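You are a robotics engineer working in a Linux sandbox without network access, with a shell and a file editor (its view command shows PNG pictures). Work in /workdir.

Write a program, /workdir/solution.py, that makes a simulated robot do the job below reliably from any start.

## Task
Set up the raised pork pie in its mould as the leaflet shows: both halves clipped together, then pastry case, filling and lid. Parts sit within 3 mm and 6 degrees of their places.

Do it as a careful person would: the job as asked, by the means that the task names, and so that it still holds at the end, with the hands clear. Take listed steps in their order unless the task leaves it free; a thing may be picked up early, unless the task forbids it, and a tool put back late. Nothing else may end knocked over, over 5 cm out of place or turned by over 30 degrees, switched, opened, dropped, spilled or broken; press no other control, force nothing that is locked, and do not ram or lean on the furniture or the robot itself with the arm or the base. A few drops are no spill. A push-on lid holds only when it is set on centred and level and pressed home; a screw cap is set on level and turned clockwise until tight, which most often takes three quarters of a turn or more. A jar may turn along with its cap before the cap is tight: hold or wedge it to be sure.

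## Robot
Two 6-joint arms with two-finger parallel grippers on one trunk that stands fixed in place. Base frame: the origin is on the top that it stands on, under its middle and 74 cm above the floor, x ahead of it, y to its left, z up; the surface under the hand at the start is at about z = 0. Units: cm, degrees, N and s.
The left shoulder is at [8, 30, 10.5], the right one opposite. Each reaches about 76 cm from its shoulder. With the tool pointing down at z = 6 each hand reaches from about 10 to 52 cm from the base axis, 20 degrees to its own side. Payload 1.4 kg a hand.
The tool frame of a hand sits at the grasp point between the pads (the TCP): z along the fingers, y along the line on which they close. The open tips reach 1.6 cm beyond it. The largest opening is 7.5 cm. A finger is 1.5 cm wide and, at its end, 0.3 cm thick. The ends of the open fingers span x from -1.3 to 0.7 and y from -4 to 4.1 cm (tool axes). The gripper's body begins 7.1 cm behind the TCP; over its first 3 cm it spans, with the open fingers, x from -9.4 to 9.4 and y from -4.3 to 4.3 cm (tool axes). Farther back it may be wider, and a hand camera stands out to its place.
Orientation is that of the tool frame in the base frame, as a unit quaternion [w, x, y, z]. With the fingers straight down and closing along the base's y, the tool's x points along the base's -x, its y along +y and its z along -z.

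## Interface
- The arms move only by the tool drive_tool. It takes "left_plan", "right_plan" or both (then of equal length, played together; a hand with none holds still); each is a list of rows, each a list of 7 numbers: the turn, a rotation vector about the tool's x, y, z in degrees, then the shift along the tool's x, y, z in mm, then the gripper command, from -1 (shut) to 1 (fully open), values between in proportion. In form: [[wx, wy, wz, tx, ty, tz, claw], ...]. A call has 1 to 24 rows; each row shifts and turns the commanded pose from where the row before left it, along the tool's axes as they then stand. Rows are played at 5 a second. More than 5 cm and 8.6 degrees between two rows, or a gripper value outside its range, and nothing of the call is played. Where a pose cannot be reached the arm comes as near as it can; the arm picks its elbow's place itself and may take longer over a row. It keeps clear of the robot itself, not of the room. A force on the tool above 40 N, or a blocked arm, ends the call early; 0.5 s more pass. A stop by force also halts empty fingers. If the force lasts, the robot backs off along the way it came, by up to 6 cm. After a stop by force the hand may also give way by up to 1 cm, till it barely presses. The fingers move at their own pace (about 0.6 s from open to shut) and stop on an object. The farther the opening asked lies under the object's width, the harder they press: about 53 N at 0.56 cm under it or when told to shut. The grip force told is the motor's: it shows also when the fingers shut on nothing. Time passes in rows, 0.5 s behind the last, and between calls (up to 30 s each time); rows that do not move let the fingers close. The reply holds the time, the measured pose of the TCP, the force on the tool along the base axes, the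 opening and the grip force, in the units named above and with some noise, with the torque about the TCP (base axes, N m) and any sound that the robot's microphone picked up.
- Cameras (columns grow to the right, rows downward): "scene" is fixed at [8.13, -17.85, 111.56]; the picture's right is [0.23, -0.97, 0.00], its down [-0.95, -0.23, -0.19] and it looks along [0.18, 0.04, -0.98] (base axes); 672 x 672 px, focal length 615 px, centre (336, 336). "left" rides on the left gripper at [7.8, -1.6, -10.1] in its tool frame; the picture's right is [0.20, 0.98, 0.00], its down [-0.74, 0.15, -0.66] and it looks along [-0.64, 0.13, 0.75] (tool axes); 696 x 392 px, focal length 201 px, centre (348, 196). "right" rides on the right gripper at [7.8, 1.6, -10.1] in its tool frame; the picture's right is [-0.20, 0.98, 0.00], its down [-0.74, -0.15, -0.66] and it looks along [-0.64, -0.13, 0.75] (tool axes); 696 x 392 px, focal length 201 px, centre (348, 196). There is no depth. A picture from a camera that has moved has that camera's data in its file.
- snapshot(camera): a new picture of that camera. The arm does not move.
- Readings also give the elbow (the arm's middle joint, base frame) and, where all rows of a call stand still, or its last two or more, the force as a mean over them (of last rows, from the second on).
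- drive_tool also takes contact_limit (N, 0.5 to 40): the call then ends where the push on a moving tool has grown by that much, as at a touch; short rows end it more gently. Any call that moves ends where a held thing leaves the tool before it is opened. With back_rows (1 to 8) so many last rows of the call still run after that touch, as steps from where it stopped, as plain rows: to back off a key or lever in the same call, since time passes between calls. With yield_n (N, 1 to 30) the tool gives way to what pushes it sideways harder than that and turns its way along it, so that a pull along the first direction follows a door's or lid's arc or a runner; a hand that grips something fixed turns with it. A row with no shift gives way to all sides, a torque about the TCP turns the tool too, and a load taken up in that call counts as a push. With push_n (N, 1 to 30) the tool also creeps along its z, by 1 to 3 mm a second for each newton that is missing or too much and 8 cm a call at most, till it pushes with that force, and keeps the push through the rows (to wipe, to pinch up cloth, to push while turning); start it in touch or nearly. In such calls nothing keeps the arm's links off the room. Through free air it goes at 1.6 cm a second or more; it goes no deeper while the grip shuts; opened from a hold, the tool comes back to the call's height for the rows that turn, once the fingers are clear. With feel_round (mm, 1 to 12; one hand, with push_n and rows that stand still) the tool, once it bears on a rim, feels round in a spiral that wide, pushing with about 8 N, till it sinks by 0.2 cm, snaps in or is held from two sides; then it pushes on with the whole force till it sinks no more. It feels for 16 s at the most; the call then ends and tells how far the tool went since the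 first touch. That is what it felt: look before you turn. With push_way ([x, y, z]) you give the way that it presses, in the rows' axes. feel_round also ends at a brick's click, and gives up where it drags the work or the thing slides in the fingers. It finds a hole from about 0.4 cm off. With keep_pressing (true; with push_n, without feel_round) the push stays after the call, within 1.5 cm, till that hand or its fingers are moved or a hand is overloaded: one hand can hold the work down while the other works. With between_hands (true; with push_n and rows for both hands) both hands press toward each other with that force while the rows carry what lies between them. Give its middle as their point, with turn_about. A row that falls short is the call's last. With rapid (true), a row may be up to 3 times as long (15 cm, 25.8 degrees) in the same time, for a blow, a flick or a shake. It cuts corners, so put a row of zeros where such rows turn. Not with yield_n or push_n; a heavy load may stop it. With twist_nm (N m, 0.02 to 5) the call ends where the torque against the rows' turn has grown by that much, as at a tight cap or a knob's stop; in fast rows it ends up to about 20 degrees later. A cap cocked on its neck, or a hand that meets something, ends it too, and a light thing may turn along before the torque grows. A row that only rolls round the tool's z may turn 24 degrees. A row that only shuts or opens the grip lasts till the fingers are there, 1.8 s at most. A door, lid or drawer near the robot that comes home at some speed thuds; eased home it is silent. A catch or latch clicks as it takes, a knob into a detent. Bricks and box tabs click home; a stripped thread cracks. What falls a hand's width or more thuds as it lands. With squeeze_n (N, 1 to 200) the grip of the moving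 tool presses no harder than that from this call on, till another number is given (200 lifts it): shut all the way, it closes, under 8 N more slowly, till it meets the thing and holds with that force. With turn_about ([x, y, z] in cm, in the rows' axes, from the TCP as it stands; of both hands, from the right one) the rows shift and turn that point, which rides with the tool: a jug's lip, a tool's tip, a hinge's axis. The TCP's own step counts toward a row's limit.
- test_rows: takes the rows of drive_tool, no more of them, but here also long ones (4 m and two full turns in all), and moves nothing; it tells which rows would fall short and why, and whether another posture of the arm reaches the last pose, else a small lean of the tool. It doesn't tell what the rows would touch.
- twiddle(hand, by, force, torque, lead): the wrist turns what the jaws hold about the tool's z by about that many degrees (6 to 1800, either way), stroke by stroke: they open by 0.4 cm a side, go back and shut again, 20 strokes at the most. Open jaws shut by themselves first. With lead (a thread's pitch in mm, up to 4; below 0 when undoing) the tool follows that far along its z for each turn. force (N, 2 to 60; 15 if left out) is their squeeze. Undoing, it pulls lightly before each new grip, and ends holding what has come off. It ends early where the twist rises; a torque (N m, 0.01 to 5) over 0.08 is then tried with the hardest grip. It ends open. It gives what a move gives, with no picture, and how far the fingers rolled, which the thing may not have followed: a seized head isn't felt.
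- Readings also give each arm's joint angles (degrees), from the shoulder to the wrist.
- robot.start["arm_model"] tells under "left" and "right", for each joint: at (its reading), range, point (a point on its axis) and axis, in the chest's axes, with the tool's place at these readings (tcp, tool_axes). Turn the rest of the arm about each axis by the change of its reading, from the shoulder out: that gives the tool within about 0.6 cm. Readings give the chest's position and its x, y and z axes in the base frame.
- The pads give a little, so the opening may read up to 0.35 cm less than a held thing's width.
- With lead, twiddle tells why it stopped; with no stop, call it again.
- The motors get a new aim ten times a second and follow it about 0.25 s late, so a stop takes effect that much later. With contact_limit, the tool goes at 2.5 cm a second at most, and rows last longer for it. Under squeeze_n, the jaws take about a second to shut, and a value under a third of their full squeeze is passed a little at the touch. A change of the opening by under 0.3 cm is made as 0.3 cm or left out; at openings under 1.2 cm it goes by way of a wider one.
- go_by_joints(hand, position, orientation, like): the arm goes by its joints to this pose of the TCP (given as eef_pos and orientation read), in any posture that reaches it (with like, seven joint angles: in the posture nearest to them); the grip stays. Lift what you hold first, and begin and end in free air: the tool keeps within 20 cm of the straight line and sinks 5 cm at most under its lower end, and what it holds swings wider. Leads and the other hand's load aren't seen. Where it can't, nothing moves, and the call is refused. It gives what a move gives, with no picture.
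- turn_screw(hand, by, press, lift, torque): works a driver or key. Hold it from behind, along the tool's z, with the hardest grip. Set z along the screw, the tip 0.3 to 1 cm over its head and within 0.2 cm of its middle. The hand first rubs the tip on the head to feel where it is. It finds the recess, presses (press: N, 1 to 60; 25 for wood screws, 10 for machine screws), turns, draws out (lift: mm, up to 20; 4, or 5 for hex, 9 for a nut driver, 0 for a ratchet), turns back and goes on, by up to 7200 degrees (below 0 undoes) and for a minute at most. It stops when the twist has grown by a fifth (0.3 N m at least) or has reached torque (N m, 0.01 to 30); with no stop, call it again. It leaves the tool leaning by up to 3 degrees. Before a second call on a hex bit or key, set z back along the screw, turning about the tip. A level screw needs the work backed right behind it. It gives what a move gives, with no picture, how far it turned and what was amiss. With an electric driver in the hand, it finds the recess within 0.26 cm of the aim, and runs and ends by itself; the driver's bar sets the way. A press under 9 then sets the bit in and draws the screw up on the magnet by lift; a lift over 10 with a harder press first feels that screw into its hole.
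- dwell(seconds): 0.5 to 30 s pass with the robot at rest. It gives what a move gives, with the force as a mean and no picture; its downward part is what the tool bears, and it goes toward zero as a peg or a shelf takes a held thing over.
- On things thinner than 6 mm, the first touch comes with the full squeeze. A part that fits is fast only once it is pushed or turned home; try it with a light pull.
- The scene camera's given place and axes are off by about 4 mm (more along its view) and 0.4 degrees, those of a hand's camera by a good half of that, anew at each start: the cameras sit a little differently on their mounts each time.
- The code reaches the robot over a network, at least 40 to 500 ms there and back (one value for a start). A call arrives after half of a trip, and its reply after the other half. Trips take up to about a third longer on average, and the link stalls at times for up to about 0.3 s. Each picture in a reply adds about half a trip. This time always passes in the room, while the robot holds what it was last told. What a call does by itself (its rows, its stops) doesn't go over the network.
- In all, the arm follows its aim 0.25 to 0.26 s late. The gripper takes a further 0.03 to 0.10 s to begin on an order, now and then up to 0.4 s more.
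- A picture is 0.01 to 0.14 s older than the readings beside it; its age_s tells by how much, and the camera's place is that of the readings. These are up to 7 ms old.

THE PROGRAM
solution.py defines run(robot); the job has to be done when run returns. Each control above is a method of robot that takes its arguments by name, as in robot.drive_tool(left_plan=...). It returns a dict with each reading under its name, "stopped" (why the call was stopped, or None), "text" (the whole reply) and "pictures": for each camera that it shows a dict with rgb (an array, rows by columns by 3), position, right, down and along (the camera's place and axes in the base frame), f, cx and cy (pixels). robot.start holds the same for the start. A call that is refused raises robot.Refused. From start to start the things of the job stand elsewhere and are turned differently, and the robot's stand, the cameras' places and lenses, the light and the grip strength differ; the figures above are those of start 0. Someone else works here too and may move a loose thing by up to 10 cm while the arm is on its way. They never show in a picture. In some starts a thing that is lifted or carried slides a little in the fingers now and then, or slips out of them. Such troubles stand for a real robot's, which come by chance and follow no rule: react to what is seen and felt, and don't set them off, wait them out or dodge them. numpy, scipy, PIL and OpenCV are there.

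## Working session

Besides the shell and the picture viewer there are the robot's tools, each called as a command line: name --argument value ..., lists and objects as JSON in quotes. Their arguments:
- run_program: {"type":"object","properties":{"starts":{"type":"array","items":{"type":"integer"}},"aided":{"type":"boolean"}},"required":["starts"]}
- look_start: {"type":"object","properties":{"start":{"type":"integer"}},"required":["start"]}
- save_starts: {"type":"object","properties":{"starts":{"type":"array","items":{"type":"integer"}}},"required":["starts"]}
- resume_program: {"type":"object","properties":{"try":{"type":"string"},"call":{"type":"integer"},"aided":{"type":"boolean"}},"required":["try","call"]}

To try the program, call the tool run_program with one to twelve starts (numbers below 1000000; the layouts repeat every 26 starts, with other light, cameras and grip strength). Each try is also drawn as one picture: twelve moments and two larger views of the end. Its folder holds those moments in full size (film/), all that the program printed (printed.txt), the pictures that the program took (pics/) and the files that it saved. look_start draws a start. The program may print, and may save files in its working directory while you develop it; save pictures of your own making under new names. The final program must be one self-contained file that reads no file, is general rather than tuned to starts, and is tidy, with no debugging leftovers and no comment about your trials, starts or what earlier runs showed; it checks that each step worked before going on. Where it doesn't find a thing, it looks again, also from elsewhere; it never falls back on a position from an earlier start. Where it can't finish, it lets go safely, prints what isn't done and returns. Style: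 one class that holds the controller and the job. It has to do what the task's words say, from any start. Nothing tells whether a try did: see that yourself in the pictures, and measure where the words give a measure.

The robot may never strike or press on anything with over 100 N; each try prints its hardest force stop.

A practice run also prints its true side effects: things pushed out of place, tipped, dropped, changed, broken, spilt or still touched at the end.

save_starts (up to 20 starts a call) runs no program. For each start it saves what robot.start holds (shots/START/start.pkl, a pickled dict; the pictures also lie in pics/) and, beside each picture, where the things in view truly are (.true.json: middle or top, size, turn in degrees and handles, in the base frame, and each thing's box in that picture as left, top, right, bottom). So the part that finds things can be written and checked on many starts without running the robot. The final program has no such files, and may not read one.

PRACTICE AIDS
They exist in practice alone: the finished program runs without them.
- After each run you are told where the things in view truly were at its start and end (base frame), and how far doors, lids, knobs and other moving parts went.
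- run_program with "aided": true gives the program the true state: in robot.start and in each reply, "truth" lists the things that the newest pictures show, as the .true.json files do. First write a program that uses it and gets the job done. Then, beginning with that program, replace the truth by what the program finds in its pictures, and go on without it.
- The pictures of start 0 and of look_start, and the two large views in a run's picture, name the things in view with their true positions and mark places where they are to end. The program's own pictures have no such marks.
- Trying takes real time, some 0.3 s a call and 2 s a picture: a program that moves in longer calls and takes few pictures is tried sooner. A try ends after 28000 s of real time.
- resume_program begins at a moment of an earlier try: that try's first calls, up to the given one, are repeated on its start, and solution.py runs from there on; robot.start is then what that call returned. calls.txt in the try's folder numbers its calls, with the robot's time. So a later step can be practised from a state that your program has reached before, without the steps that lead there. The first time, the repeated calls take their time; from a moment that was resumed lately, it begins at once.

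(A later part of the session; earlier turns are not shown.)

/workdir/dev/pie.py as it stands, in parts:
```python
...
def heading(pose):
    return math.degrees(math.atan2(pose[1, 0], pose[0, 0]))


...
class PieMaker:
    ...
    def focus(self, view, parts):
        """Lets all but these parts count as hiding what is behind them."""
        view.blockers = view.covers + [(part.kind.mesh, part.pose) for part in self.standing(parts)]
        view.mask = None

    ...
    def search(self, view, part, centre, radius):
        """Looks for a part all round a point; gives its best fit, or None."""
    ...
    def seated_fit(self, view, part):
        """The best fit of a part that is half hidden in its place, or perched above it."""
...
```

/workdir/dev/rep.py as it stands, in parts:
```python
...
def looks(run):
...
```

```bash
cd /workdir; grep -h "PINCH\|SEATED filling\|SEATED case" runs/04[5-9]_*/dev.log runs/05*/dev.log | wc -l; for d in runs/04[7-9]_* runs/05[2]_*; do echo $d; grep -h "PINCH\|SEATED filling\|SEATED case" $d/dev.log | sed -E 's/hal\([^)]*\) hal\([^)]*\) cli\([^)]*\) cli\([^)]*\)//' | cut -c1-200; done
```

```text
82
runs/047_start106
172  SEATED case True s0.66 0.13 0.9 [-0.13 -0.01 0.70|0.2 0.2 -179.1] TRUE  cas(-0.1 0 0.0 0/0)
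247  SEATED filling True s0.50 0.07 1.2 [0.07 0.02 1.30|0.0 -0.0 178.8] TRUE  cas(-0.1 0 0.0 0/0) fil(0.1 0 0.1 0/0)
runs/047_start107
204  SEATED case True s0.67 0.13 0.5 [-0.11 0.06 0.70|0.0 -0.0 -179.5] TRUE  cas(0 0 0.0 0/0)
291  SEATED filling True s0.56 0.07 0.7 [-0.05 -0.04 1.30|-0.0 0.0 0.7] TRUE  cas(0 0 0.0 0/0) fil(0 -0.1 0.1 1/0)
runs/047_start109
204  SEATED case True s0.63 0.14 1.2 [-0.06 -0.13 0.70|-0.1 0.1 -178.8] TRUE  cas(0 -0.2 0.0 1/0)
260  SEATED filling True s0.38 0.08 0.1 [0.08 0.02 1.30|0.0 0.0 0.1] TRUE  cas(0 -0.1 0.0 1/0) fil(0.1 0 0.1 0/0)
runs/047_start114
195  SEATED case True s0.63 0.15 0.1 [-0.15 0.02 0.70|-0.1 -0.1 180.0] TRUE  cas(-0.1 0 0.0 0/0)
232  PINCH [ 0. -0.] [0.00 -0.24 1.30|0.0 0.0 -0.0] [-0.06 -0.00 0.70|-0.1 -0.1 179.9] TRUE  cas(-0.1 -0.1 0.0 -1/0) fil(0 -0.3 0.1 0/0)
248  SEATED filling True s0.49 0.15 1.5 [-0.09 -0.12 1.30|0.0 0.0 -1.5] TRUE  cas(-0.1 -0.1 0.0 -1/0) fil(-0.1 -0.1 0.1 -1/0)
runs/047_start116
194  SEATED case True s0.66 0.11 0.2 [-0.08 0.08 0.70|-0.0 -0.0 0.2] TRUE  cas(-0.1 0.1 0.0 0/0)
254  SEATED filling True s0.52 0.17 1.1 [-0.16 -0.05 1.30|0.1 0.3 -179.0] TRUE  cas(-0.2 -0.1 0.0 1/0) fil(-0.2 -0.1 0.1 1/0)
runs/047_start117
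210  SEATED case True s0.64 0.06 0.6 [-0.01 0.06 0.70|0.0 -0.1 0.5] TRUE  cas(0 0.1 0.0 0/0)
324  SEATED filling True s0.51 0.16 1.1 [0.02 -0.16 1.30|0.0 -0.1 1.1] TRUE  cas(0 0 0.0 1/0) fil(0 -0.2 0.1 1/0)
runs/047_start118
runs/047_start120
205  SEATED case True s0.68 0.12 0.2 [-0.06 -0.11 0.70|-0.1 0.1 -0.2] TRUE  cas(-0.1 -0.1 0.0 0/0)
267  SEATED filling True s0.40 0.13 0.7 [-0.01 0.13 1.30|-0.0 -0.0 -0.7] TRUE  cas(0 0 0.0 0/0) fil(0 0.1 0.1 -1/0)
runs/047_start136
263  SEATED case True s0.64 0.07 0.3 [-0.05 0.06 0.70|-0.1 0.4 -179.9] TRUE  cas(0 0.1 0.0 0/0)
306  SEATED filling True s0.57 0.10 0.9 [0.00 -0.10 1.30|0.0 0.0 -179.1] TRUE  cas(0 0 0.0 1/0) fil(0.1 -0.1 0.1 1/0)
runs/047_start138
198  SEATED case True s0.67 0.05 0.4 [-0.01 0.04 0.70|-0.0 0.0 -179.6] TRUE  cas(0 0 0.0 0/0)
253  SEATED filling True s0.39 0.12 0.3 [-0.06 0.10 1.30|-0.1 0.1 -179.7] TRUE  cas(0 0 0.0 0/0) fil(-0.1 0.1 0.1 0/0)
runs/048_start131
240  SEATED case True s0.65 0.10 0.5 [-0.03 0.10 0.70|-0.0 0.0 179.5] TRUE  cas(0 0.1 0.0 -1/0)
274  SEATED filling True s0.51 0.08 0.8 [-0.08 -0.02 1.30|-0.0 0.0 -179.2] TRUE  cas(0 0.1 0.0 -1/0) fil(-0.1 0 0.1 1/0)
runs/048_start144
194  SEATED case True s0.65 0.15 0.4 [-0.15 -0.00 0.70|0.1 -0.1 0.3] TRUE  cas(-0.1 0 0.0 0/0)
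233  SEATED filling True s0.46 0.01 0.4 [-0.01 -0.00 1.30|0.0 0.0 -0.4] TRUE  cas(-0.1 0 0.0 0/0) fil(0 0 0.1 1/0)
runs/048_start147
304  SEATED case True s0.65 0.09 0.0 [-0.06 -0.07 0.70|-0.0 -0.0 0.0] TRUE  cas(0 -0.1 0.0 -1/0)
366  SEATED filling True s0.53 0.05 0.1 [0.03 -0.04 1.30|-0.0 -0.0 0.1] TRUE  cas(0 -0.1 0.0 -1/0) fil(0.1 0 0.1 0/0)
runs/048_start148
319  SEATED case True s0.52 0.19 3.0 [-0.13 0.15 0.70|0.1 -0.1 177.0] TRUE  cas(0 0.1 0.0 -3/0)
378  SEATED filling True s0.42 0.11 1.3 [-0.11 -0.04 1.30|0.1 0.0 -1.3] TRUE  cas(0 0.1 0.0 -3/0) fil(0 0 0.1 -1/0)
runs/048_start149
302  SEATED case True s0.63 0.19 3.3 [-0.18 0.04 0.70|0.0 -0.0 3.3] TRUE  cas(-0.2 0.1 0.0 3/0)
369  PINCH [ 33. -33.] [-0.05 0.03 1.30|0.0 0.0 179.9] [-0.20 0.04 0.70|-0.0 0.0 3.8] TRUE  cas(-0.2 0.1 0.0 3/0) fil(-0.1 0.1 0.1 0/0)
382  PINCH [ 33. -33.] [-0.06 0.06 1.30|0.0 0.0 -178.3] [-0.18 0.00 0.69|0.0 0.0 3.7] TRUE  cas(-0.2 0 0.0 3/0) fil(-0.1 0.1 0.1 2/0)
395  SEATED filling True s0.50 0.14 3.1 [-0.09 0.11 1.30|-0.1 0.1 -176.9] TRUE  cas(-0.2 0.1 0.0 3/0) fil(-0.1 0.1 0.1 3/0)
runs/048_start150
281  SEATED case True s0.66 0.05 0.4 [0.05 0.02 0.70|0.1 -0.1 0.4] TRUE  cas(0 0 0.0 0/0)
344  SEATED filling True s0.50 0.10 0.1 [0.06 -0.08 1.30|0.0 -0.0 179.9] TRUE  cas(0 0 0.0 0/0) fil(0.1 -0.1 0.1 0/0)
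runs/048_start151
326  SEATED case True s0.65 0.07 0.4 [-0.03 0.06 0.70|0.0 0.0 179.6] TRUE  cas(0 0.1 0.0 -1/0)
412  PINCH [ 5. -5.] [0.02 -0.21 1.30|-0.0 -0.2 180.0] [0.03 0.06 0.69|0.0 0.0 179.8] TRUE  cas(0 -0.1 0.0 -1/0) fil(0.1 -0.2 0.1 0/0)
426  SEATED filling True s0.55 0.05 0.0 [-0.05 0.02 1.30|-0.0 0.0 180.0] TRUE  cas(0 0 0.0 -1/0) fil(0 0 0.1 0/0)
runs/048_start152
328  SEATED case True s0.66 0.29 2.2 [-0.21 -0.20 0.70|0.0 -0.0 -177.8] TRUE  cas(-0.2 -0.3 0.0 3/0)
388  PINCH [-33.  33.] [0.04 0.00 1.30|-0.0 0.0 179.8] [-0.24 -0.17 0.70|0.0 -0.0 -177.6] TRUE  cas(-0.2 -0.2 0.0 2/0) fil(0 -0.1 0.1 -1/0)
405  PINCH [-33.  33.] [-0.04 -0.08 1.30|-0.0 0.1 179.4] [-0.15 -0.11 0.70|-0.0 -0.0 -177.6] TRUE  cas(-0.1 -0.1 0.0 2/0) fil(-0.1 -0.1 0.1 -3/0)
416  SEATED filling True s0.49 0.07 1.3 [-0.01 -0.07 1.30|-0.0 0.1 178.7] TRUE  cas(-0.1 -0.1 0.0 2/0) fil(-0.1 -0.1 0.1 -3/0)
runs/048_start153
243  SEATED case True s0.59 0.08 0.9 [0.08 -0.01 0.70|0.0 -0.0 179.1] TRUE  cas(0.2 0 0.0 0/0)
341  PINCH [ 12. -12.] [0.04 -0.18 1.30|-0.0 0.0 -1.1] [0.12 -0.03 0.72|0.1 -0.0 178.9] TRUE  cas(0.2 0 0.0 0/0) fil(0.1 -0.1 0.1 -2/0)
357  SEATED filling True s0.66 0.12 0.6 [0.11 -0.05 1.30|0.0 -0.0 0.6] TRUE  cas(0.2 0 0.0 0/0) fil(0.2 0 0.1 1/0)
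runs/048_start154
217  SEATED case True s0.65 0.22 1.6 [-0.04 -0.22 0.70|0.0 0.0 178.4] TRUE  cas(-0.1 -0.2 0.0 -2/0)
271  PINCH [-7.  7.] [-0.04 -0.31 1.30|-0.0 -0.0 -2.2] [0.02 -0.19 0.70|0.0 0.0 178.4] TRUE  cas(-0.1 -0.2 0.0 -3/0) fil(0 -0.3 0.1 -5/0)
288  PINCH [-11.  11.] [0.02 -0.07 1.30|-0.0 0.1 -2.5] [-0.04 -0.24 0.70|0.0 0.0 177.7] TRUE  cas(0 0 0.0 -4/0) fil(0 0 0.1 -4/0)
302  PINCH [-11.  11.] [0.06 0.04 1.30|-0.0 0.1 -4.0] [-0.04 -0.24 0.70|0.0 0.0 177.7] TRUE  cas(0 0 0.0 -4/0) fil(0 0 0.1 -5/0)
314  SEATED filling True s0.49 0.06 4.3 [0.05 0.03 1.30|-0.0 0.1 -4.3] TRUE  cas(0 0 0.0 -4/0) fil(0 0 0.1 -5/0)
runs/049_start149
runs/052_start183
224  SEATED case True s0.65 0.12 0.6 [0.11 -0.05 0.70|0.0 -0.0 -179.4] TRUE  cas(0.1 0 0.0 1/0)
258  PINCH [-33.  33.] [-0.29 -0.00 1.30|-0.1 0.3 -178.3] [0.06 -0.07 0.70|0.0 0.0 -179.4] TRUE  cas(-0.1 0 0.0 1/0) fil(-0.3 0 0.1 3/0)
270  SEATED filling True s0.45 0.16 1.6 [-0.16 0.03 1.30|-0.1 0.3 -178.4] TRUE  cas(0 0 0.0 1/0) fil(-0.1 0 0.1 0/0)
runs/052_start184
203  SEATED case True s0.63 0.08 1.2 [-0.08 0.01 0.70|-0.1 -0.0 178.8] TRUE  cas(-0.1 0 0.0 -2/0)
263  SEATED filling True s0.35 0.06 1.2 [0.06 0.03 1.30|0.0 -0.0 178.8] TRUE  cas(-0.1 0 0.0 -2/0) fil(0.1 0 0.1 0/0)
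runs/052_start188
803  SEATED case True s0.61 0.24 1.2 [0.18 -0.16 0.70|0.0 0.0 -178.8] TRUE  cas(0.1 -0.1 0.0 1/0)
851  SEATED filling True s0.32 0.16 1.0 [-0.12 -0.11 1.30|-0.0 0.0 -179.0] TRUE  cas(0 -0.1 0.0 1/0) fil(-0.2 -0.11 0.1 2/0)
runs/052_start189
214  SEATED case True s0.66 0.05 0.8 [0.00 -0.05 0.70|0.0 0.0 179.2] TRUE  cas(0 -0.1 0.0 -1/0)
281  SEATED filling True s0.42 0.14 0.6 [0.14 -0.01 1.30|0.0 -0.0 179.4] TRUE  cas(0 -0.1 0.0 -1/0) fil(0.1 0 0.1 0/0)
runs/052_start191
223  SEATED case True s0.65 0.12 0.4 [-0.11 0.05 0.70|-0.2 0.0 -179.6] TRUE  cas(-0.1 0.1 0.0 0/0)
294  SEATED filling True s0.58 0.13 0.3 [-0.01 -0.13 1.30|0.0 0.0 179.7] TRUE  cas(-0.1 0 0.0 0/0) fil(0 -0.1 0.1 0/0)
runs/052_start197
242  SEATED case True s0.69 0.09 0.1 [-0.00 -0.09 0.70|-0.0 -0.0 0.1] TRUE  cas(0.1 -0.1 0.0 0/0)
305  PINCH [ 33. -33.] [-0.36 0.05 1.30|0.0 -0.0 -178.8] [-0.08 0.02 0.70|-0.0 -0.0 0.6] TRUE  cas(-0.2 0 0.0 1/0) fil(-0.4 0.1 0.1 2/0)
321  PINCH [ 33. -33.] [-0.18 -0.05 1.30|0.0 -0.0 -177.0] [-0.21 0.02 0.71|-0.0 -0.0 1.0] TRUE  cas(-0.1 0 0.0 1/0) fil(-0.2 -0.1 0.1 5/0)
339  SEATED filling True s0.66 0.17 4.4 [-0.15 -0.07 1.30|0.1 0.1 -175.6] TRUE  cas(-0.1 -0.1 0.0 1/0) fil(-0.1 -0.1 0.1 5/0)
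runs/052_start199
264  SEATED case True s0.63 0.06 0.2 [-0.04 -0.04 0.70|-0.0 -0.0 -0.2] TRUE  cas(0 0 0.0 0/0)
316  SEATED filling True s0.52 0.17 1.0 [-0.06 -0.16 1.30|0.0 -0.0 -179.0] TRUE  cas(0 0 0.0 0/0) fil(0 -0.1 0.1 2/0)
runs/052_start201
218  SEATED case True s0.64 0.02 0.6 [-0.01 -0.02 0.70|-0.0 0.0 -0.6] TRUE  cas(0 0 0.0 0/0)
271  SEATED filling True s0.42 0.14 1.1 [-0.12 -0.07 1.30|0.0 0.0 -178.9] TRUE  cas(0.1 0 0.0 0/0) fil(-0.1 0 0.1 2/0)
runs/052_start203
281  SEATED case True s0.66 0.10 0.1 [-0.08 0.07 0.70|0.0 0.2 -180.0] TRUE  cas(0 0.1 0.0 0/0)
337  SEATED filling True s0.56 0.11 1.3 [-0.01 -0.10 1.30|0.0 -0.0 -178.7] TRUE  cas(0 0 0.0 0/0) fil(0 -0.1 0.1 2/0)
runs/052_start205
231  SEATED case True s0.67 0.06 1.0 [-0.06 0.00 0.70|0.0 0.0 179.0] TRUE  cas(0 0 0.0 -1/0)
322  PINCH [-33.  33.] [-0.23 -0.19 1.30|0.0 -0.3 179.1] [-0.06 -0.06 0.72|0.0 -0.0 178.8] TRUE  cas(-0.1 -0.1 0.0 0/0) fil(-0.2 -0.2 0.1 -1/0)
340  SEATED filling True s0.50 0.11 3.2 [-0.03 0.11 1.30|0.0 0.0 176.8] TRUE  cas(0.1 0.1 0.0 0/0) fil(0 0.1 0.1 -5/0)
```

```bash
cd /workdir; grep -n "def " src/d_see.py; sed -n '/def watch_mould/,/def is_near_place/p' src/*.py | head -220
```

```text
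40:    def __init__(self, robot):
53:    def new_hand(self, side):
66:    def other(self, hand):
69:    def take_readings(self, hand, reply):
78:    def snapshot(self, camera):
81:    def ground(self, points):
92:    def standing(self, leave_out=()):
97:    def robot_covers(self, looking=None):
105:    def arm_covers(self, hand, joints):
112:    def hand_covers(hand):
116:    def focus(self, view, parts):
121:    def find_board(self, view):
144:    def register(self, view, unsure):
153:    def pin_down(self, view):
167:    def follow(self, view, parts, doubt, searches):
184:    def relocate(self, part, pose):
192:    def scene_view(self, anew=False):
204:    def at_rest(self, sort, pose):
227:    def resting_fit(self, view, sort, guesses):
245:    def search(self, view, part, centre, radius):
276:    def is_mirage(self, sort, pose):
280:    def first_guess(self, part):
288:    def take_stock(self, view):
312:    def check_stay(self, view, part):
324:    def look(self, hand, *stages):
354:    def learn_errors(hand):
362:    def is_over_base(self, pose, radius):
366:    def locate(hand, pose):
370:    def watch_mould(self, hand, anew=False):
376:    def on_its_own(part):
380:    def calibrate_mount(self, hand, view):
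394:    def check_hold(self, hand, view):
402:        def attempt(origin, drop=0.0, swing=0.0, roll=0.0, twist=(0, 0, 0)):
415:        def best(origin, changes):
433:    def is_near_place(self, part, limits):
437:    def is_at_mould(self, part):
440:    def is_down(self, part):
444:    def seated_fit(self, view, part):
448:        def best(starts, doubt, reach):
471:    def askew_fit(view, sort, pose, height):
483:    def facing_fit(self, view, part, pose):
487:        def merit(found):
498:    def inspect(self, hand, part):
526:    def is_taken(self, part, pose):
531:    def give_up_on(self, part, reason):
    def watch_mould(self, hand, anew=False):
        """Looks from a hand at the base, and at the halves and the case if they are on it."""
        self.look(hand, ([self.base], WIDE, [NEAR, FAR]) if anew else ([self.base], FLAT, [NEAR]),
                  ([self.base] + self.placed(HALF) + self.placed(CASE), SNUG, [EXACT]))

    @staticmethod
    def on_its_own(part):
        """The stage of a look that follows one loose part."""
        return [part], FLAT if is_flat(part.pose) else CLOSE, [NEAR, FAR]

    def calibrate_mount(self, hand, view):
        """Finds where the camera sits on the hand from the outlines of the open fingers."""
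        view.pose = hand.mount
        fingers = [body(FINGERS[side], shift(y=side * hand.width / 2), FIXED)
                   for side in (1, -1)]
        view.blockers = [(HAND_COVER, shift(z=1.9))]
        fit(view, fingers, (4, 3, 2, 1.5, 1, 1),
            body(BOARD, hand.given_mount, (0.2, 0.15, 0.4, 0.1, 0.1, 0.1), view.pose, view.pose))
        if min(finger.support for finger in fingers) > (0.4 if hand.mounts else 0.3):
            hand.mounts.append(view.pose[:3, 3])
            hand.mount = hand.given_mount.copy()
            hand.mount[:3, 3] = np.median(hand.mounts, axis=0)
        view.pose = hand.pose @ hand.mount

    def check_hold(self, hand, view):
        """Measures how the part sits in the fingers, where it may have twisted or slid down."""
        sort, pads = hand.part.kind, hand.pose @ shift(x=-0.5, z=0.8)
        view.blockers = [(part.kind.mesh, part.pose) for part in self.standing()]
        if sort.squeeze < 10:
            ratio = (hand.width + 0.08) / hand.grip.width
            hand.mesh = squashed(sort.mesh, hand.grasp[1, :3], ratio)

        def attempt(origin, drop=0.0, swing=0.0, roll=0.0, twist=(0, 0, 0)):
            slide = frame(-drop * self.way_out(hand.pose)) @ pads @ spin(y=swing) @ inv(pads)
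            slide = turned_about(slide, pads[:3, 3], roll * self.way_out(hand.pose))
            held = body(hand.mesh, slide @ origin.guess, sort.play, pads,
                        start=pads @ spin(*twist) @ inv(pads) @ slide @ origin.pose)
            fit(view, [held], (2.5, 1.5, 1, 1))
            held.slip = origin.slip + abs(drop) + abs(swing) / 4 + abs(roll) / 8
            strain = rotvec(inv(pads) @ held.pose @ inv(held.guess) @ pads) / sort.play[3:]
            telling = 0.15 + ramp(np.abs(held.rates[:, 2]), 1, 6)
            held.merit = (telling @ (held.agreement - 0.2) * (0.93 if held.slip else 1)
                          - 0.8 * held.slip - 0.3 * strain @ strain)
            return held

        def best(origin, changes):
            return max([origin] + [attempt(origin, **change) for change in changes],
                       key=lambda held: held.merit)

        drops = [dict(drop=drop) for drop in (-0.3, 0.25, -0.6, 0.5, 0.75, 1, 1.25, 1.5, 1.8)]
        twists = [dict(twist=way * turn) for turn in np.diag(sort.play[3:]) for way in (1.3, -1.3)]
        if sort in (CASE, FILLING):
            twists += [dict(roll=-5.5), dict(roll=5.5)]
        held = attempt(Record(guess=hand.pose @ hand.grasp, pose=hand.pose @ hand.hold, slip=0))
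        held = best(held, twists if hand.sunk else twists + drops)
        if (hand.bumped or held.slip) and not hand.sunk and sort is not FILLING:
            held = best(held, [dict(swing=swing, drop=drop) for swing in (-12, -8, -4, 4, 8, 12)
                               for drop in (0, -0.3)])
        held = best(held, twists if hand.sunk else twists + drops[:2])
        hand.support = held.support
        if held.support > 0.2:
            hand.hold, hand.grasp = inv(hand.pose) @ held.pose, inv(hand.pose) @ held.guess

    def is_near_place(self, part, limits):
```

```bash
cd /workdir; sed -n '116,192p;324,366p;433,540p' src/d_see.py
```

```text
    def focus(self, view, parts):
        """Lets all but these parts count as hiding what is behind them."""
        view.blockers = view.covers + [(part.kind.mesh, part.pose) for part in self.standing(parts)]
        view.mask = None

    def find_board(self, view):
        """The red board's pose from a picture, or None."""
        red = cv2.morphologyEx((is_red(view.image) > 0.9).astype(np.uint8), cv2.MORPH_OPEN,
                               np.ones((7, 7)))
        count, labels, stats, _ = cv2.connectedComponentsWithStats(red)
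        if count < 2:
            return None
        areas = stats[1:, cv2.CC_STAT_AREA]
        rows, columns = np.nonzero(np.isin(labels, 1 + np.flatnonzero(areas > 0.06 * areas.max())))
        rays = np.c_[(np.c_[columns, rows] - view.centre) / view.focal, np.ones(len(rows))]
        rays = rays @ view.pose[:3, :3].T
        points = view.pose[:3, 3] + rays * (BOARD_TOP - view.pose[2, 3]) / rays[:, 2:]
        centre, size, angle = cv2.minAreaRect(points[:, :2].astype(np.float32))
        angle = (angle + 90 * (size[0] < size[1])) % 180 - 180
        guesses = [frame((*centre, 0), (0, 0, angle + turn)) @ shift(x, y) for turn in (0, -4, 4)
                   for x in (0, max(size) / 2 - 28, 28 - max(size) / 2)
                   for y in (0, min(size) / 2 - 14, 14 - min(size) / 2)]
        bodies = [body(BOARD_ROUGH, guess, (3, 3, 1, 0.3, 0.3, 5)) for guess in guesses]
        for one in bodies:
            fit(view, [one], (8, 6, 4, 3, 2, 1.5))
        best = max(bodies, key=lambda one: one.support)
        return levelled(best.pose, 0) if best.support > 0.25 else None

    def register(self, view, unsure):
        """Corrects the camera's pose by the board; gives the board's fit."""
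        self.focus(view, [self.base] if self.base.pose is not None else [])
        reaches = np.maximum(2.5, unsure * np.array([16, 12, 9, 6, 4, 3]))
        fit(view, [body(BOARD_ROUGH, self.board, FIXED)], reaches, view.camera)
        board = body(BOARD, self.board, FIXED)
        fit(view, [board], (2, 1.5, 1), view.camera)
        return board

    def pin_down(self, view):
        """The board's long edges leave the camera free along them; the mould pins it down."""
        marks = [self.base] + [part for part in self.parts if part.placed]
        self.focus(view, marks)
        found, tries = view.pose, []
        for along in np.arange(-3, 3.1, 0.6):
            view.pose = view.camera.pose = frame(along * self.board[:3, 0]) @ found
            bodies = [body(part.kind.mesh, part.pose, SNUG) for part in marks]
            bodies.append(body(BOARD, self.board, FIXED))
            fit(view, bodies, (4, 2.5, 1.5, 1), view.camera)
            merit = sum((one.agreement - 0.25).sum() for one in bodies)
            tries.append((merit - 3 * apart(found, view.pose)[0] ** 2, view.pose))
        view.pose = view.camera.pose = max(tries, key=lambda entry: entry[0])[1]

    def follow(self, view, parts, doubt, searches):
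        """Fits parts along with the board and the camera, by the best of some edge searches."""
        self.focus(view, parts)
        start, tries = view.pose, []
        for reaches in searches:
            view.pose = view.camera.pose = start
            bodies = [body(part.kind.mesh, part.pose, doubt) for part in parts]
            bodies.append(body(BOARD, self.board, FIXED))
            fit(view, bodies, reaches, view.camera)
            tries.append((sum(one.support for one in bodies), view.pose, bodies))
        _, view.pose, bodies = max(tries, key=lambda entry: entry[0])
        view.camera.pose = view.pose
        for part, found in zip(parts, bodies):
            part.support, part.shown = found.support, found.shown
            if found.support > 0.25 and found.shown > 0.12:
                self.relocate(part, found.pose)

    def relocate(self, part, pose):
        """Notes a new pose of a thing. What is on the base goes with it."""
        if part is self.base and part.pose is not None:
            for other in self.standing([part]):
                if other.placed or self.is_down(other):
                    other.pose = pose @ inv(part.pose) @ other.pose
        part.pose = pose

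    def scene_view(self, anew=False):
    def look(self, hand, *stages):
        """Takes a picture from a hand, and updates the hand and what it holds.

        Each stage, given as (parts, doubt, searches), then updates the poses of those parts.
        """
        view = self.snapshot(hand.side)
        view.pose = hand.pose @ hand.mount
        view.covers = self.robot_covers(looking=hand)
        if hand.part is None and hand.width > 5 and len(hand.mounts) < 5:
            self.calibrate_mount(hand, view)
        view.riders = [(mesh, inv(hand.mount) @ at) for mesh, at in self.hand_covers(hand)]
        if hand.part:
            self.check_hold(hand, view)
            view.riders.append((hand.mesh, inv(hand.mount) @ hand.hold))
        moved = np.abs(hand.read - hand.sightings[-1][0]).max() if hand.sightings else math.inf
        unsure = 0.25 + 0.75 * ramp(moved, 3, 40)
        view.camera = body(BOARD, view.pose, unsure * np.array([1, 1, 1, 3.5, 3.5, 3.5]),
                           hand.pose @ shift(z=-13))
        support = self.register(view, unsure).support
        if unsure > 0.5 and self.is_over_base(hand.pose, 11):
            self.pin_down(view)
        for parts, doubt, searches in stages:
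            if parts:
                self.follow(view, parts, doubt, searches)
        self.locate(hand, view.pose @ inv(hand.mount))
        if support > SURE:
            self.learn_errors(hand)
        return view

    @staticmethod
    def learn_errors(hand):
        """Notes how the readings are off in this posture, to foresee that in others."""
        arm = hand.arm
        error = (hand.pose - tool_at(arm, hand.read))[:3, 3]
        hand.sightings.append((hand.read, hand.offset, error))
        arm.stretch = span_at(arm, hand.read + hand.offset) - span_at(arm, hand.read)
        arm.bias = joints_for(arm, hand.pose, arm.stretch) - hand.read

    def is_over_base(self, pose, radius):
        return self.base.pose is not None and norm((pose - self.base.pose)[:2, 3]) < radius

    @staticmethod
    def locate(hand, pose):
    def is_near_place(self, part, limits):
        return (part is not self.base and part.pose is not None and self.base.pose is not None
                and np.less(self.misfit(part), limits).all())

    def is_at_mould(self, part):
        return self.is_near_place(part, (6, 45) if part.kind in FOODS else (3, 25))

    def is_down(self, part):
        """Whether a part has gone into its place, even if it is a little off."""
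        return self.is_near_place(part, (0.7, 10))

    def seated_fit(self, view, part):
        """The best fit of a part that is half hidden in its place, or perched above it."""
        sort, place = part.kind, self.place_near(part.kind, part.pose)

        def best(starts, doubt, reach):
            fits = [rated_fit(view, sort, start, doubt, reach) for start in starts]
            return max(fits, key=lambda one: one.support * one.tinted * min(one.shown, 0.35))

        starts = [place @ shift(*by) for by in ((0, 0), (0.3, 0), (-0.3, 0), (0, 0.3), (0, -0.3))]
        down = best([levelled(part.pose, place[2, 3]), *starts], FLAT, 0.2)
        if sort not in FOODS and down.support < 0.5 and down.shown > 0.25:
            outward = (0, 0.5, 0) if sort is HALF else (0.5, 0, 0)
            starts = [place @ frame(aside + outward, (0, 0, yaw)) for aside in square_grid(1, 0.5)
                      for yaw in (-12, -6, 0, 6, 12)]
            astray = best(starts, FLAT, 0.2)
            down = astray if astray.support > 1.28 * down.support and astray.shown > 0.35 else down
        starts = [shift(z=up) @ down.pose for up in (0.7, 1.5, 2.5)]
        perched = best([part.pose, *starts], LOOSE, 0.4)
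        found = perched if perched.support > max(1.3 * down.support, 0.42) else down
        found.rating = (found.support + sort.allowance) * found.tinted ** 2
        if sort is FILLING and found is down:
            for case in self.placed(CASE):
                on_the_rim = tint_share(view, is_meat, apply(case.pose, oval(4.2, 2.8, 5.6)))
                found.rating *= ramp(on_the_rim, 0.45, 0.22)
        return found

    @staticmethod
    def askew_fit(view, sort, pose, height):
        """A good fit of a thing that is caught on something up to so high over a pose; or None."""
        middle = apply(pose, sort.mesh.middle)
        starts = [frame(aside + up * UP) @ turned_about(pose, middle, turn)
                  for aside in square_grid(1.5, 1.5) for up in np.arange(1, height + 1.1, 1.4)
                  for turn in square_grid(18, 18)]
        for doubt, reach, count in ((ASKEW, 0.9, 16), (ASKEW, 0.7, 5), (LOOSE, 0.4, 1)):
            fits = sorted((rated_fit(view, sort, start, doubt, reach) for start in starts),
                          key=lambda found: -found.rating)
            starts = [found.pose for found in fits[:count]]
        return fits[0] if fits[0].rating > 0.4 else None

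    def facing_fit(self, view, part, pose):
        """The best fit of a clip, whose outline is much the same however it is turned."""
        known = self.first_guess(part) if part.left_at is None else part.left_at

        def merit(found):
            gap, angle = apart(known, found.pose)
            return found.support + clip_looks(view, found.pose) + 0.15 * (gap < 1 and angle < 15)

        turns = range(0, 360, 90)
        if abs(pose[2, 2]) > 0.7:
            turns = heading(known) - heading(pose) + np.arange(0, 360, 20)
        poses = [set_on(CLIP.mesh, pose @ end @ spin(z=turn), lowest(CLIP.mesh, pose))
                 for end in (np.eye(4), shift(z=5.6) @ spin(y=180)) for turn in turns]
        return max((rated_fit(view, CLIP, other, TURNING, 0.3) for other in poses), key=merit)

    def inspect(self, hand, part):
        """Finds a part in a close picture, also if it has been moved or has fallen."""
        sort = part.kind
        at_mould = self.is_at_mould(part) and (part.put_in or sort is not HALF)
        view = self.look(hand, ([self.base] if at_mould else [], FLAT, [NEAR, FAR]))
        self.focus(view, [part])
        found = first = (self.seated_fit(view, part) if at_mould
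                         else self.resting_fit(view, sort, [part.pose]))
        searches = [(0.5, lambda: self.search(view, part, part.pose[:3, 3], 3)),
                    (0.4, lambda: rated_fit(view, sort, part.pose, LOOSE, 0.6)),
                    (0.5, lambda: at_mould and sort in FOODS and self.askew_fit(
                        view, sort, self.place_near(sort, part.pose), sort.mouth)),
                    (0.4, lambda: self.search(view, part, part.pose[:3, 3], 12)),
                    (0.4, lambda: not at_mould and self.askew_fit(view, sort, found.pose, 0))]
        for enough, search in searches:
            other = found.rating < enough and search()
            if other and other.rating > 1.15 * found.rating:
                found = other
        if found.rating < SURE or self.is_taken(part, found.pose):
            self.give_up_on(part, 'is not where it was')
        part.pose = found.pose
        if found is not first or not at_mould:
            if sort is CLIP:
                part.pose = self.facing_fit(view, part, part.pose).pose
            self.follow(view, *self.on_its_own(part))
            self.locate(hand, view.pose @ inv(hand.mount))
        return view

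    def is_taken(self, part, pose):
        """Whether what is seen at this pose is the part's twin."""
        return any(norm(apply(pose - twin.pose, part.kind.centre)) < 1
                   for twin in self.standing([part]) if twin.kind is part.kind)

    def give_up_on(self, part, reason):
        """Drops what was taken for a part, so that the next search looks elsewhere first."""
        self.mirages.append((part.kind, apply(part.pose, part.kind.centre)))
        part.pose = None
        raise Setback(f'the {part.kind.name} {reason}')
```

```bash
cd /workdir; cat dev/t_fill.py; cat dev/rep.py; grep -n "FILLING = \|CASE = " -A6 src/b_shapes.py | head -40; awk '$1>=268 && $1<=316' runs/048_start154/dev.log | cut -c1-260 | grep -v "nudge\|glide"
```

```text
"""t_fill.py RUN.. : seated fits of the filling in the recorded inspections"""
from rep import *
import re
for run in sys.argv[1:]:
    d=glob.glob(f'/workdir/runs/{run}*')[0]
    calls={int(l.split()[0]) for l in open(d+'/dev.log') if re.match(r'\s*\d+\s+inspect filling',l)}
    for call,m,h,v,T,s in looks(run):
        p=m.parts[5]
        if call in calls and p.pose is not None and m.is_at_mould(p):
            m.focus(v,[p]);f=m.seated_fit(v,p)
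            share=tint_share(v,is_meat,apply(m.parts[4].pose,oval(4.2,2.8,5.6)))
            t=''
            if f.rating<.5:
                r=m.askew_fit(v,p.kind,m.place_near(p.kind,p.pose),p.kind.mouth);t='askew %.2f z %.1f tilt %.0f'%(r.rating,(inv(m.base.pose)@r.pose)[2,3],tilt(r.pose))
            print(run,call,'rating %.2f share %.2f'%(f.rating,share),t)
"""replay helper: world(run) -> iterate looks with a PieMaker set to the recorded state"""
import sys,pickle,glob
from dbg import *
class Fake:
    def __init__(s,st):s.start=st
KK={k.name.split()[1]:k for k in(BASE,HALF,CLIP,CASE,FILLING,LID)}
def looks(run):
    d=glob.glob(f'/workdir/runs/{run}')+glob.glob(f'/workdir/runs/{run}*');d=d[0];st,calls=pickle.load(open(d+'/calls.pkl','rb'));m=PieMaker(Fake(st))
    for s in pickle.load(open(d+'/states.pkl','rb')):
        r=calls[s['call']-1][2]
        if s['side'] not in r.get('pictures',{}):continue
        h=[h for h in m.hands if h.side==s['side']][0];m.board=s['board'];todo=list(s['parts'])
        for o in m.hands:o.part=None
        for p in [m.base]+m.parts:
            e=next((e for e in todo if e[0]==p.kind.name.split()[1]),None);p.pose,p.placed=None,False
            if e:p.pose,p.placed=e[1:];todo=[x for x in todo if x is not e]
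        h.pose,h.width,h.mount=s['tool'],s['width'],inv(s['tool'])@s['cam'];h.read=joints_for(h.arm,h.pose);h.offset=np.zeros(6)
        v=view_of(r['pictures'][s['side']],m.gains[s['side']]);v.pose=s['cam'];v.covers=v.blockers=[]
        v.riders=[(a,inv(h.mount)@b) for a,b in m.hand_covers(h)]
        if s['held']:
            k=KK[s['held'][0]];h.part=next(p for p in m.parts if p.kind is k and p.pose is None);h.hold=inv(h.pose)@s['held'][1];h.grasp=s['grasp'];h.mesh=k.mesh;h.sunk=h.bumped=False
        yield s['call'],m,h,v,r.get('truth'),s
337:CASE = kind('pastry case', CASE_MESH, is_pastry, rests=[np.eye(4), ON_ITS_SIDE],
338-            grips=pinches((0, 0, 5.6), 90, 1.4, 6, WIDEST), lying_grips=end_pinches(CASE_MESH, 1.6),
339-            turning_grips=end_pinches(CASE_MESH, 1.6, stays_lying=True),
340-            squeeze=5, topple=20, mouth=4.9, drop=1.1, leeway=0.1,
341-            play=(0.3, 0.05, 0.3, 1.5, 2, 3), tolerance=(0.5, 10), allowance=-0.1)
342:FILLING = kind('pork filling', FILLING_MESH, is_meat, reversible=True,
343-               rests=[np.eye(4), ON_ITS_SIDE], grips=pinches((0, 0, 4.1), 90, 1.5, 4.54, 6.6),
344-               spare_grips=pinches((0, 0, 4.1), 0, 1.9, 7.28, WIDEST, cost=8),
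345-               lying_grips=end_pinches(FILLING_MESH, 1.6),
346-               turning_grips=end_pinches(FILLING_MESH, 1.6, stays_lying=True),
347-               squeeze=5, topple=28, mouth=5.0, drop=2.6, leeway=0.15,
348-               play=(0.3, 0.05, 0.3, 1.5, 0.5, 2), tolerance=(0.9, 20), allowance=0.3)
268  look r fix 0.04 brd 0.87 held 0.52 at [0.04 -0.05 4.02|0.8 0.2 -0.3] e(0.0 0.0 0.1 -0 1/1) Fz-1.0 base 0.66/0.5[-0.08 -0.01 0.1] base 0.66/0.5[-0.08 -0.01 0.1] half 0.36/0.3[0.04 -0.24 -179.4] half 0.29/0.6[-0.24 0.02 0.7] case 0.56/0.4[0.02 -0.19 178.4]
269  fingers 5.74 -> 5.68 0.0 N
271  look r fix 0.09 brd 0.86 base 0.67/0.4[-0.01 -0.02 0.0] e(-0.0 0.0 -0.1 0 0/0)
271  inspect filling 0.74 [-0.05 -0.33 2.78|0.0 -0.0 -2.2] e(-0.0 0.0 0.1 3 0/0)
271  PINCH [-7.  7.] [-0.04 -0.31 1.30|-0.0 -0.0 -2.2] [0.02 -0.19 0.70|0.0 0.0 178.4] TRUE hal(0 -0.05 0.0 0/0) hal(0 -0.15 0.0 0/0) cli(0.05 -0.1 0.0 0/0) cli(0.05 -0.1 0.0 0/0) cas(-0.1 -0.2 0.0 -3/0) fil(0 -0.3 0.1 -5/0)
272  fingers 7.5 -> 7.48 0.1 N
274  look r fix 0.22 brd 0.88 base 0.70/0.5[-0.04 -0.01 0.2] base 0.70/0.5[-0.04 -0.01 0.2] half 0.42/0.3[0.04 -0.25 -179.4] half 0.30/0.6[-0.25 0.02 0.6] case 0.67/0.7[-0.01 -0.23 178.1] e(-0.0 -0.1 0.0 1 0/0)
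277  look r fix 0.04 brd 0.87 base 0.68/0.5[-0.01 -0.02 0.2] base 0.68/0.5[-0.01 -0.02 0.2] half 0.37/0.2[0.03 -0.25 -179.4] half 0.27/0.6[-0.24 0.02 0.7] case 0.61/0.7[-0.02 -0.24 177.9] e(-0.0 -0.1 0.0 1 0/0)
279  look r fix 0.02 brd 0.88 base 0.67/0.5[-0.04 0.00 0.3] base 0.67/0.5[-0.04 0.00 0.3] half 0.35/0.2[0.02 -0.26 -179.4] half 0.29/0.6[-0.24 0.01 0.7] case 0.60/0.7[-0.04 -0.24 177.8] e(-0.0 -0.1 0.0 1 0/0)
281  look r fix 0.07 brd 0.89 base 0.70/0.5[-0.02 0.01 0.3] base 0.70/0.5[-0.02 0.01 0.3] half 0.39/0.2[0.01 -0.26 -179.4] half 0.31/0.6[-0.25 0.00 0.8] case 0.59/0.7[-0.04 -0.24 177.7] e(-0.0 -0.1 0.0 1 0/0)
282  fingers 0 -> 6.63 7.8 N
283  fingers 7.5 -> 7.51 0.0 N
285  fingers 0 -> 5.51 4.7 N
286  fingers 7.5 -> 7.51 0.1 N
288  look r fix 0.14 brd 0.87 base 0.71/0.5[-0.03 -0.02 0.0] e(-0.0 0.0 -0.1 0 0/0)
288  inspect filling 0.68 [-0.01 -0.09 2.78|-0.0 -0.0 -2.4] e(-0.1 -0.0 0.0 2 0/0)
288  PINCH [-11.  11.] [0.02 -0.07 1.30|-0.0 0.1 -2.5] [-0.04 -0.24 0.70|0.0 0.0 177.7] TRUE hal(0.2 -0.05 0.0 -4/0) hal(0 -0.15 0.0 -4/0) cli(0.15 0.3 0.0 -4/0) cli(0.05 -0.5 0.0 -4/0) cas(0 0 0.0 -4/0) fil(0 0 0.1 -4/0)
289  fingers 7.5 -> 7.51 0.1 N
291  look r fix 0.10 brd 0.88 base 0.69/0.5[-0.01 -0.00 0.2] base 0.69/0.5[-0.01 -0.00 0.2] half 0.20/0.2[0.01 -0.26 -179.4] half 0.40/0.6[-0.24 -0.02 1.0] case 0.21/0.7[-0.04 -0.24 177.7] e(-0.2 0.0 0.0 2 0/0)
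293  look r fix 0.04 brd 0.88 base 0.67/0.5[-0.03 0.01 0.2] base 0.67/0.5[-0.03 0.01 0.2] half 0.18/0.2[0.01 -0.26 -179.4] half 0.37/0.6[-0.22 -0.02 1.3] case 0.21/0.7[-0.04 -0.24 177.7] e(-0.2 0.0 0.0 2 0/0)
295  look r fix 0.04 brd 0.87 base 0.69/0.5[-0.06 0.01 0.2] base 0.69/0.5[-0.06 0.01 0.2] half 0.17/0.2[0.01 -0.26 -179.4] half 0.40/0.6[-0.20 0.01 1.8] case 0.21/0.7[-0.04 -0.24 177.7] e(-0.2 0.0 0.0 2 0/0)
296  fingers 0 -> 6.7 4.9 N
297  fingers 7.5 -> 7.48 0.0 N
299  fingers 0 -> 5.47 5.8 N
300  fingers 7.5 -> 7.48 0.1 N
302  look r fix 0.10 brd 0.87 base 0.71/0.5[-0.04 -0.03 -0.0] e(-0.0 0.0 -0.1 -0 0/0)
302  inspect filling 0.79 [0.02 0.01 2.79|-0.0 0.0 -4.0] e(0.0 -0.1 0.0 1 0/0)
302  PINCH [-11.  11.] [0.06 0.04 1.30|-0.0 0.1 -4.0] [-0.04 -0.24 0.70|0.0 0.0 177.7] TRUE hal(0.2 -0.05 0.0 -4/0) hal(-0.1 -0.15 0.0 -4/0) cli(0.15 0.4 0.0 -4/0) cli(0.05 -0.5 0.0 -4/0) cas(0 0 0.0 -4/0) fil(0 0 0.1 -5/0)
303  fingers 7.5 -> 7.48 0.0 N
305  look r fix 0.09 brd 0.87 base 0.69/0.5[-0.04 -0.02 0.2] base 0.69/0.5[-0.04 -0.02 0.2] half 0.15/0.2[0.01 -0.26 -179.4] half 0.47/0.6[-0.18 0.04 2.0] case 0.20/0.7[-0.04 -0.24 177.7] e(-0.2 0.0 0.0 2 0/0)
307  look r fix 0.04 brd 0.88 base 0.69/0.5[-0.08 0.00 0.2] base 0.69/0.5[-0.08 0.00 0.2] half 0.10/0.2[0.01 -0.26 -179.4] half 0.44/0.6[-0.18 0.05 2.2] case 0.22/0.7[-0.04 -0.24 177.7] e(-0.2 0.0 0.0 2 0/0)
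308  fingers 0 -> 6.66 7.4 N
309  fingers 7.5 -> 7.51 0.0 N
311  fingers 0 -> 5.47 5.4 N
312  fingers 7.5 -> 7.48 0.0 N
314  look r fix 0.07 brd 0.86 base 0.70/0.4[-0.02 -0.03 -0.0] e(-0.0 0.0 -0.1 -0 0/0)
314  inspect filling 0.79 [0.03 0.00 2.79|-0.0 -0.0 -4.3] e(0.0 -0.1 0.0 1 0/0)
314   unmoved half s0.32 [0.01 -0.26 0.30|-0.0 -0.0 -179.4]
314   unmoved half s0.45 [-0.18 0.06 0.30|-0.0 0.1 2.1]
314  DOUBT moved clip s0.53 [-5.98 0.55 0.30|-0.0 0.0 173.9]
314   unmoved clip s0.44 [6.41 -0.08 0.30|-0.0 -0.0 -1.3]
314  SEATED filling True s0.49 0.06 4.3 [0.05 0.03 1.30|-0.0 0.1 -4.3] TRUE hal(0.3 0.05 0.0 -6/0) hal(-0.1 -0.15 0.0 -6/0) cli(0.15 0.6 0.0 -6/0) cli(0.05 -0.7 0.0 -6/0) cas(0 0 0.0 -4/0) fil(0 0 0.1 -5/0)
```

```bash
cd /workdir/dev; export OMP_NUM_THREADS=1; cat > t_case.py <<'EOF'
"""t_case.py RUN.. : fits of the seated case in the inspections of the filling"""
from rep import *
import re
for run in sys.argv[1:]:
    d=glob.glob(f'/workdir/runs/{run}*')[0]
    L=open(d+'/dev.log').read().splitlines()
    calls={int(l.split()[0]):l for l in L if re.match(r'\s*\d+\s+(PINCH|SEATED filling)',l)}
    for call,m,h,v,T,s in looks(run):
        p,c=m.parts[5],m.parts[4]
        if call in calls and p.pose is not None and c.pose is not None:
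            old=inv(m.base.pose)@c.pose
            m.focus(v,[c]);f=m.seated_fit(v,c);new=inv(m.base.pose)@f.pose
            w=lambda P:'[%5.2f %5.2f %5.2f %4.1f]'%(*P[:3,3],(heading(P)+90)%180-90)
            print(run,call,'old',w(old),'new',w(new),'s %.2f/%.2f'%(f.support,f.shown),re.search(r'cas\(.*',calls[call]).group(0))
EOF
python3 t_case.py 053_start188 048_start154 048_start149 048_start152 052_start197 052_start205 052_start183 048_start153 048_start151 047_start114 052_start184 052_start189 052_start191 2>&1 | tail -50
```

```text
053_start188 299 old [ 0.04  0.03  0.69  3.7] new [-0.07  0.17  0.70  0.6] s 0.67/0.75 cas(0 0.2 0.0 1/0) fil(-0.1 0.2 0.1 0/0)
053_start188 313 old [-0.04  0.10  0.69  2.5] new [-0.16  0.18  0.70  3.4] s 0.67/0.73 cas(-0.2 0.2 0.0 3/0) fil(-0.1 0.2 0.1 8/0)
053_start188 330 old [-0.20  0.16  0.69  3.6] new [-0.11  0.09  0.70  4.0] s 0.67/0.74 cas(-0.1 0.1 0.0 4/0) fil(-0.1 0.1 0.1 9/0)
053_start188 345 old [-0.13  0.08  0.68  4.1] new [-0.12  0.07  0.70  3.6] s 0.45/0.74 cas(0.2 0.1 0.0 10/0) fil(0.2 0.1 0.1 12/0)
048_start154 271 old [ 0.02 -0.19  0.70 -1.6] new [-0.09 -0.21  0.70 -2.6] s 0.72/0.74 cas(-0.1 -0.2 0.0 -3/0) fil(0 -0.3 0.1 -5/0)
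048_start154 288 old [-0.04 -0.24  0.70 -2.3] new [ 0.03 -0.04  0.70 -3.9] s 0.72/0.74 cas(0 0 0.0 -4/0) fil(0 0 0.1 -4/0)
048_start154 302 old [-0.04 -0.24  0.70 -2.3] new [ 0.06  0.01  0.70 -3.7] s 0.73/0.73 cas(0 0 0.0 -4/0) fil(0 0 0.1 -5/0)
048_start154 314 old [-0.04 -0.24  0.70 -2.3] new [ 0.05  0.01  0.70 -3.6] s 0.72/0.73 cas(0 0 0.0 -4/0) fil(0 0 0.1 -5/0)
048_start149 369 old [-0.20  0.04  0.70  3.8] new [-0.16  0.04  0.70  2.9] s 0.74/0.73 cas(-0.2 0.1 0.0 3/0) fil(-0.1 0.1 0.1 0/0)
048_start149 382 old [-0.18  0.00  0.69  3.7] new [-0.10 -0.00  0.70  3.3] s 0.70/0.74 cas(-0.2 0 0.0 3/0) fil(-0.1 0.1 0.1 2/0)
048_start149 395 old [-0.15 -0.03  0.69  3.8] new [-0.15  0.01  0.70  3.8] s 0.73/0.74 cas(-0.2 0.1 0.0 3/0) fil(-0.1 0.1 0.1 3/0)
048_start152 388 old [-0.24 -0.17  0.70  2.4] new [-0.15 -0.12  0.70  2.1] s 0.75/0.73 cas(-0.2 -0.2 0.0 2/0) fil(0 -0.1 0.1 -1/0)
048_start152 405 old [-0.15 -0.11  0.70  2.4] new [-0.04 -0.06  0.70  2.0] s 0.68/0.72 cas(-0.1 -0.1 0.0 2/0) fil(-0.1 -0.1 0.1 -3/0)
048_start152 416 old [-0.05 -0.03  0.70  2.3] new [-0.02 -0.05  0.70  1.8] s 0.70/0.72 cas(-0.1 -0.1 0.0 2/0) fil(-0.1 -0.1 0.1 -3/0)
052_start197 305 old [-0.08  0.02  0.70  0.6] new [-0.23  0.01  0.70  1.1] s 0.77/0.76 cas(-0.2 0 0.0 1/0) fil(-0.4 0.1 0.1 2/0)
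052_start197 321 old [-0.21  0.02  0.71  1.0] new [-0.17 -0.03  0.70  0.4] s 0.75/0.73 cas(-0.1 0 0.0 1/0) fil(-0.2 -0.1 0.1 5/0)
052_start197 339 old [-0.16 -0.04  0.71  1.0] new [-0.15 -0.08  0.70  0.4] s 0.74/0.73 cas(-0.1 -0.1 0.0 1/0) fil(-0.1 -0.1 0.1 5/0)
052_start205 322 old [-0.06 -0.06  0.72 -1.2] new [-0.16 -0.11  0.70 -0.1] s 0.77/0.73 cas(-0.1 -0.1 0.0 0/0) fil(-0.2 -0.2 0.1 -1/0)
052_start205 340 old [-0.09 -0.09  0.72 -0.0] new [ 0.04  0.07  0.70  0.0] s 0.69/0.73 cas(0.1 0.1 0.0 0/0) fil(0 0.1 0.1 -5/0)
052_start183 258 old [ 0.06 -0.07  0.70  0.6] new [-0.11 -0.04  0.70  0.7] s 0.77/0.75 cas(-0.1 0 0.0 1/0) fil(-0.3 0 0.1 3/0)
052_start183 270 old [-0.06 -0.03  0.71  0.6] new [-0.05 -0.01  0.70  0.5] s 0.67/0.70 cas(0 0 0.0 1/0) fil(-0.1 0 0.1 0/0)
048_start153 341 old [ 0.12 -0.03  0.72 -1.1] new [ 0.15 -0.03  0.70 -0.9] s 0.74/0.74 cas(0.2 0 0.0 0/0) fil(0.1 -0.1 0.1 -2/0)
048_start153 357 old [ 0.15 -0.03  0.72 -0.6] new [ 0.15 -0.03  0.70 -1.1] s 0.75/0.74 cas(0.2 0 0.0 0/0) fil(0.2 0 0.1 1/0)
048_start151 412 old [ 0.03  0.06  0.69 -0.2] new [-0.07 -0.04  0.70 -1.1] s 0.72/0.73 cas(0 -0.1 0.0 -1/0) fil(0.1 -0.2 0.1 0/0)
048_start151 426 old [-0.07 -0.05  0.70 -0.7] new [-0.12  0.01  0.70 -1.4] s 0.70/0.73 cas(0 0 0.0 -1/0) fil(0 0 0.1 0/0)
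047_start114 232 old [-0.06 -0.00  0.70 -0.1] new [-0.11 -0.11  0.70 -1.0] s 0.79/0.76 cas(-0.1 -0.1 0.0 -1/0) fil(0 -0.3 0.1 0/0)
047_start114 248 old [-0.13 -0.09  0.70 -0.6] new [-0.10 -0.10  0.70 -0.9] s 0.76/0.76 cas(-0.1 -0.1 0.0 -1/0) fil(-0.1 -0.1 0.1 -1/0)
052_start184 263 old [-0.08  0.00  0.70 -1.1] new [-0.09  0.01  0.70 -1.6] s 0.74/0.76 cas(-0.1 0 0.0 -2/0) fil(0.1 0 0.1 0/0)
052_start189 281 old [-0.01 -0.05  0.71 -0.5] new [-0.01 -0.05  0.70 -0.8] s 0.78/0.78 cas(0 -0.1 0.0 -1/0) fil(0.1 0 0.1 0/0)
052_start191 294 old [-0.09  0.06  0.71  0.7] new [-0.09 -0.02  0.70  0.5] s 0.75/0.74 cas(-0.1 0 0.0 0/0) fil(0 -0.1 0.1 0/0)
```

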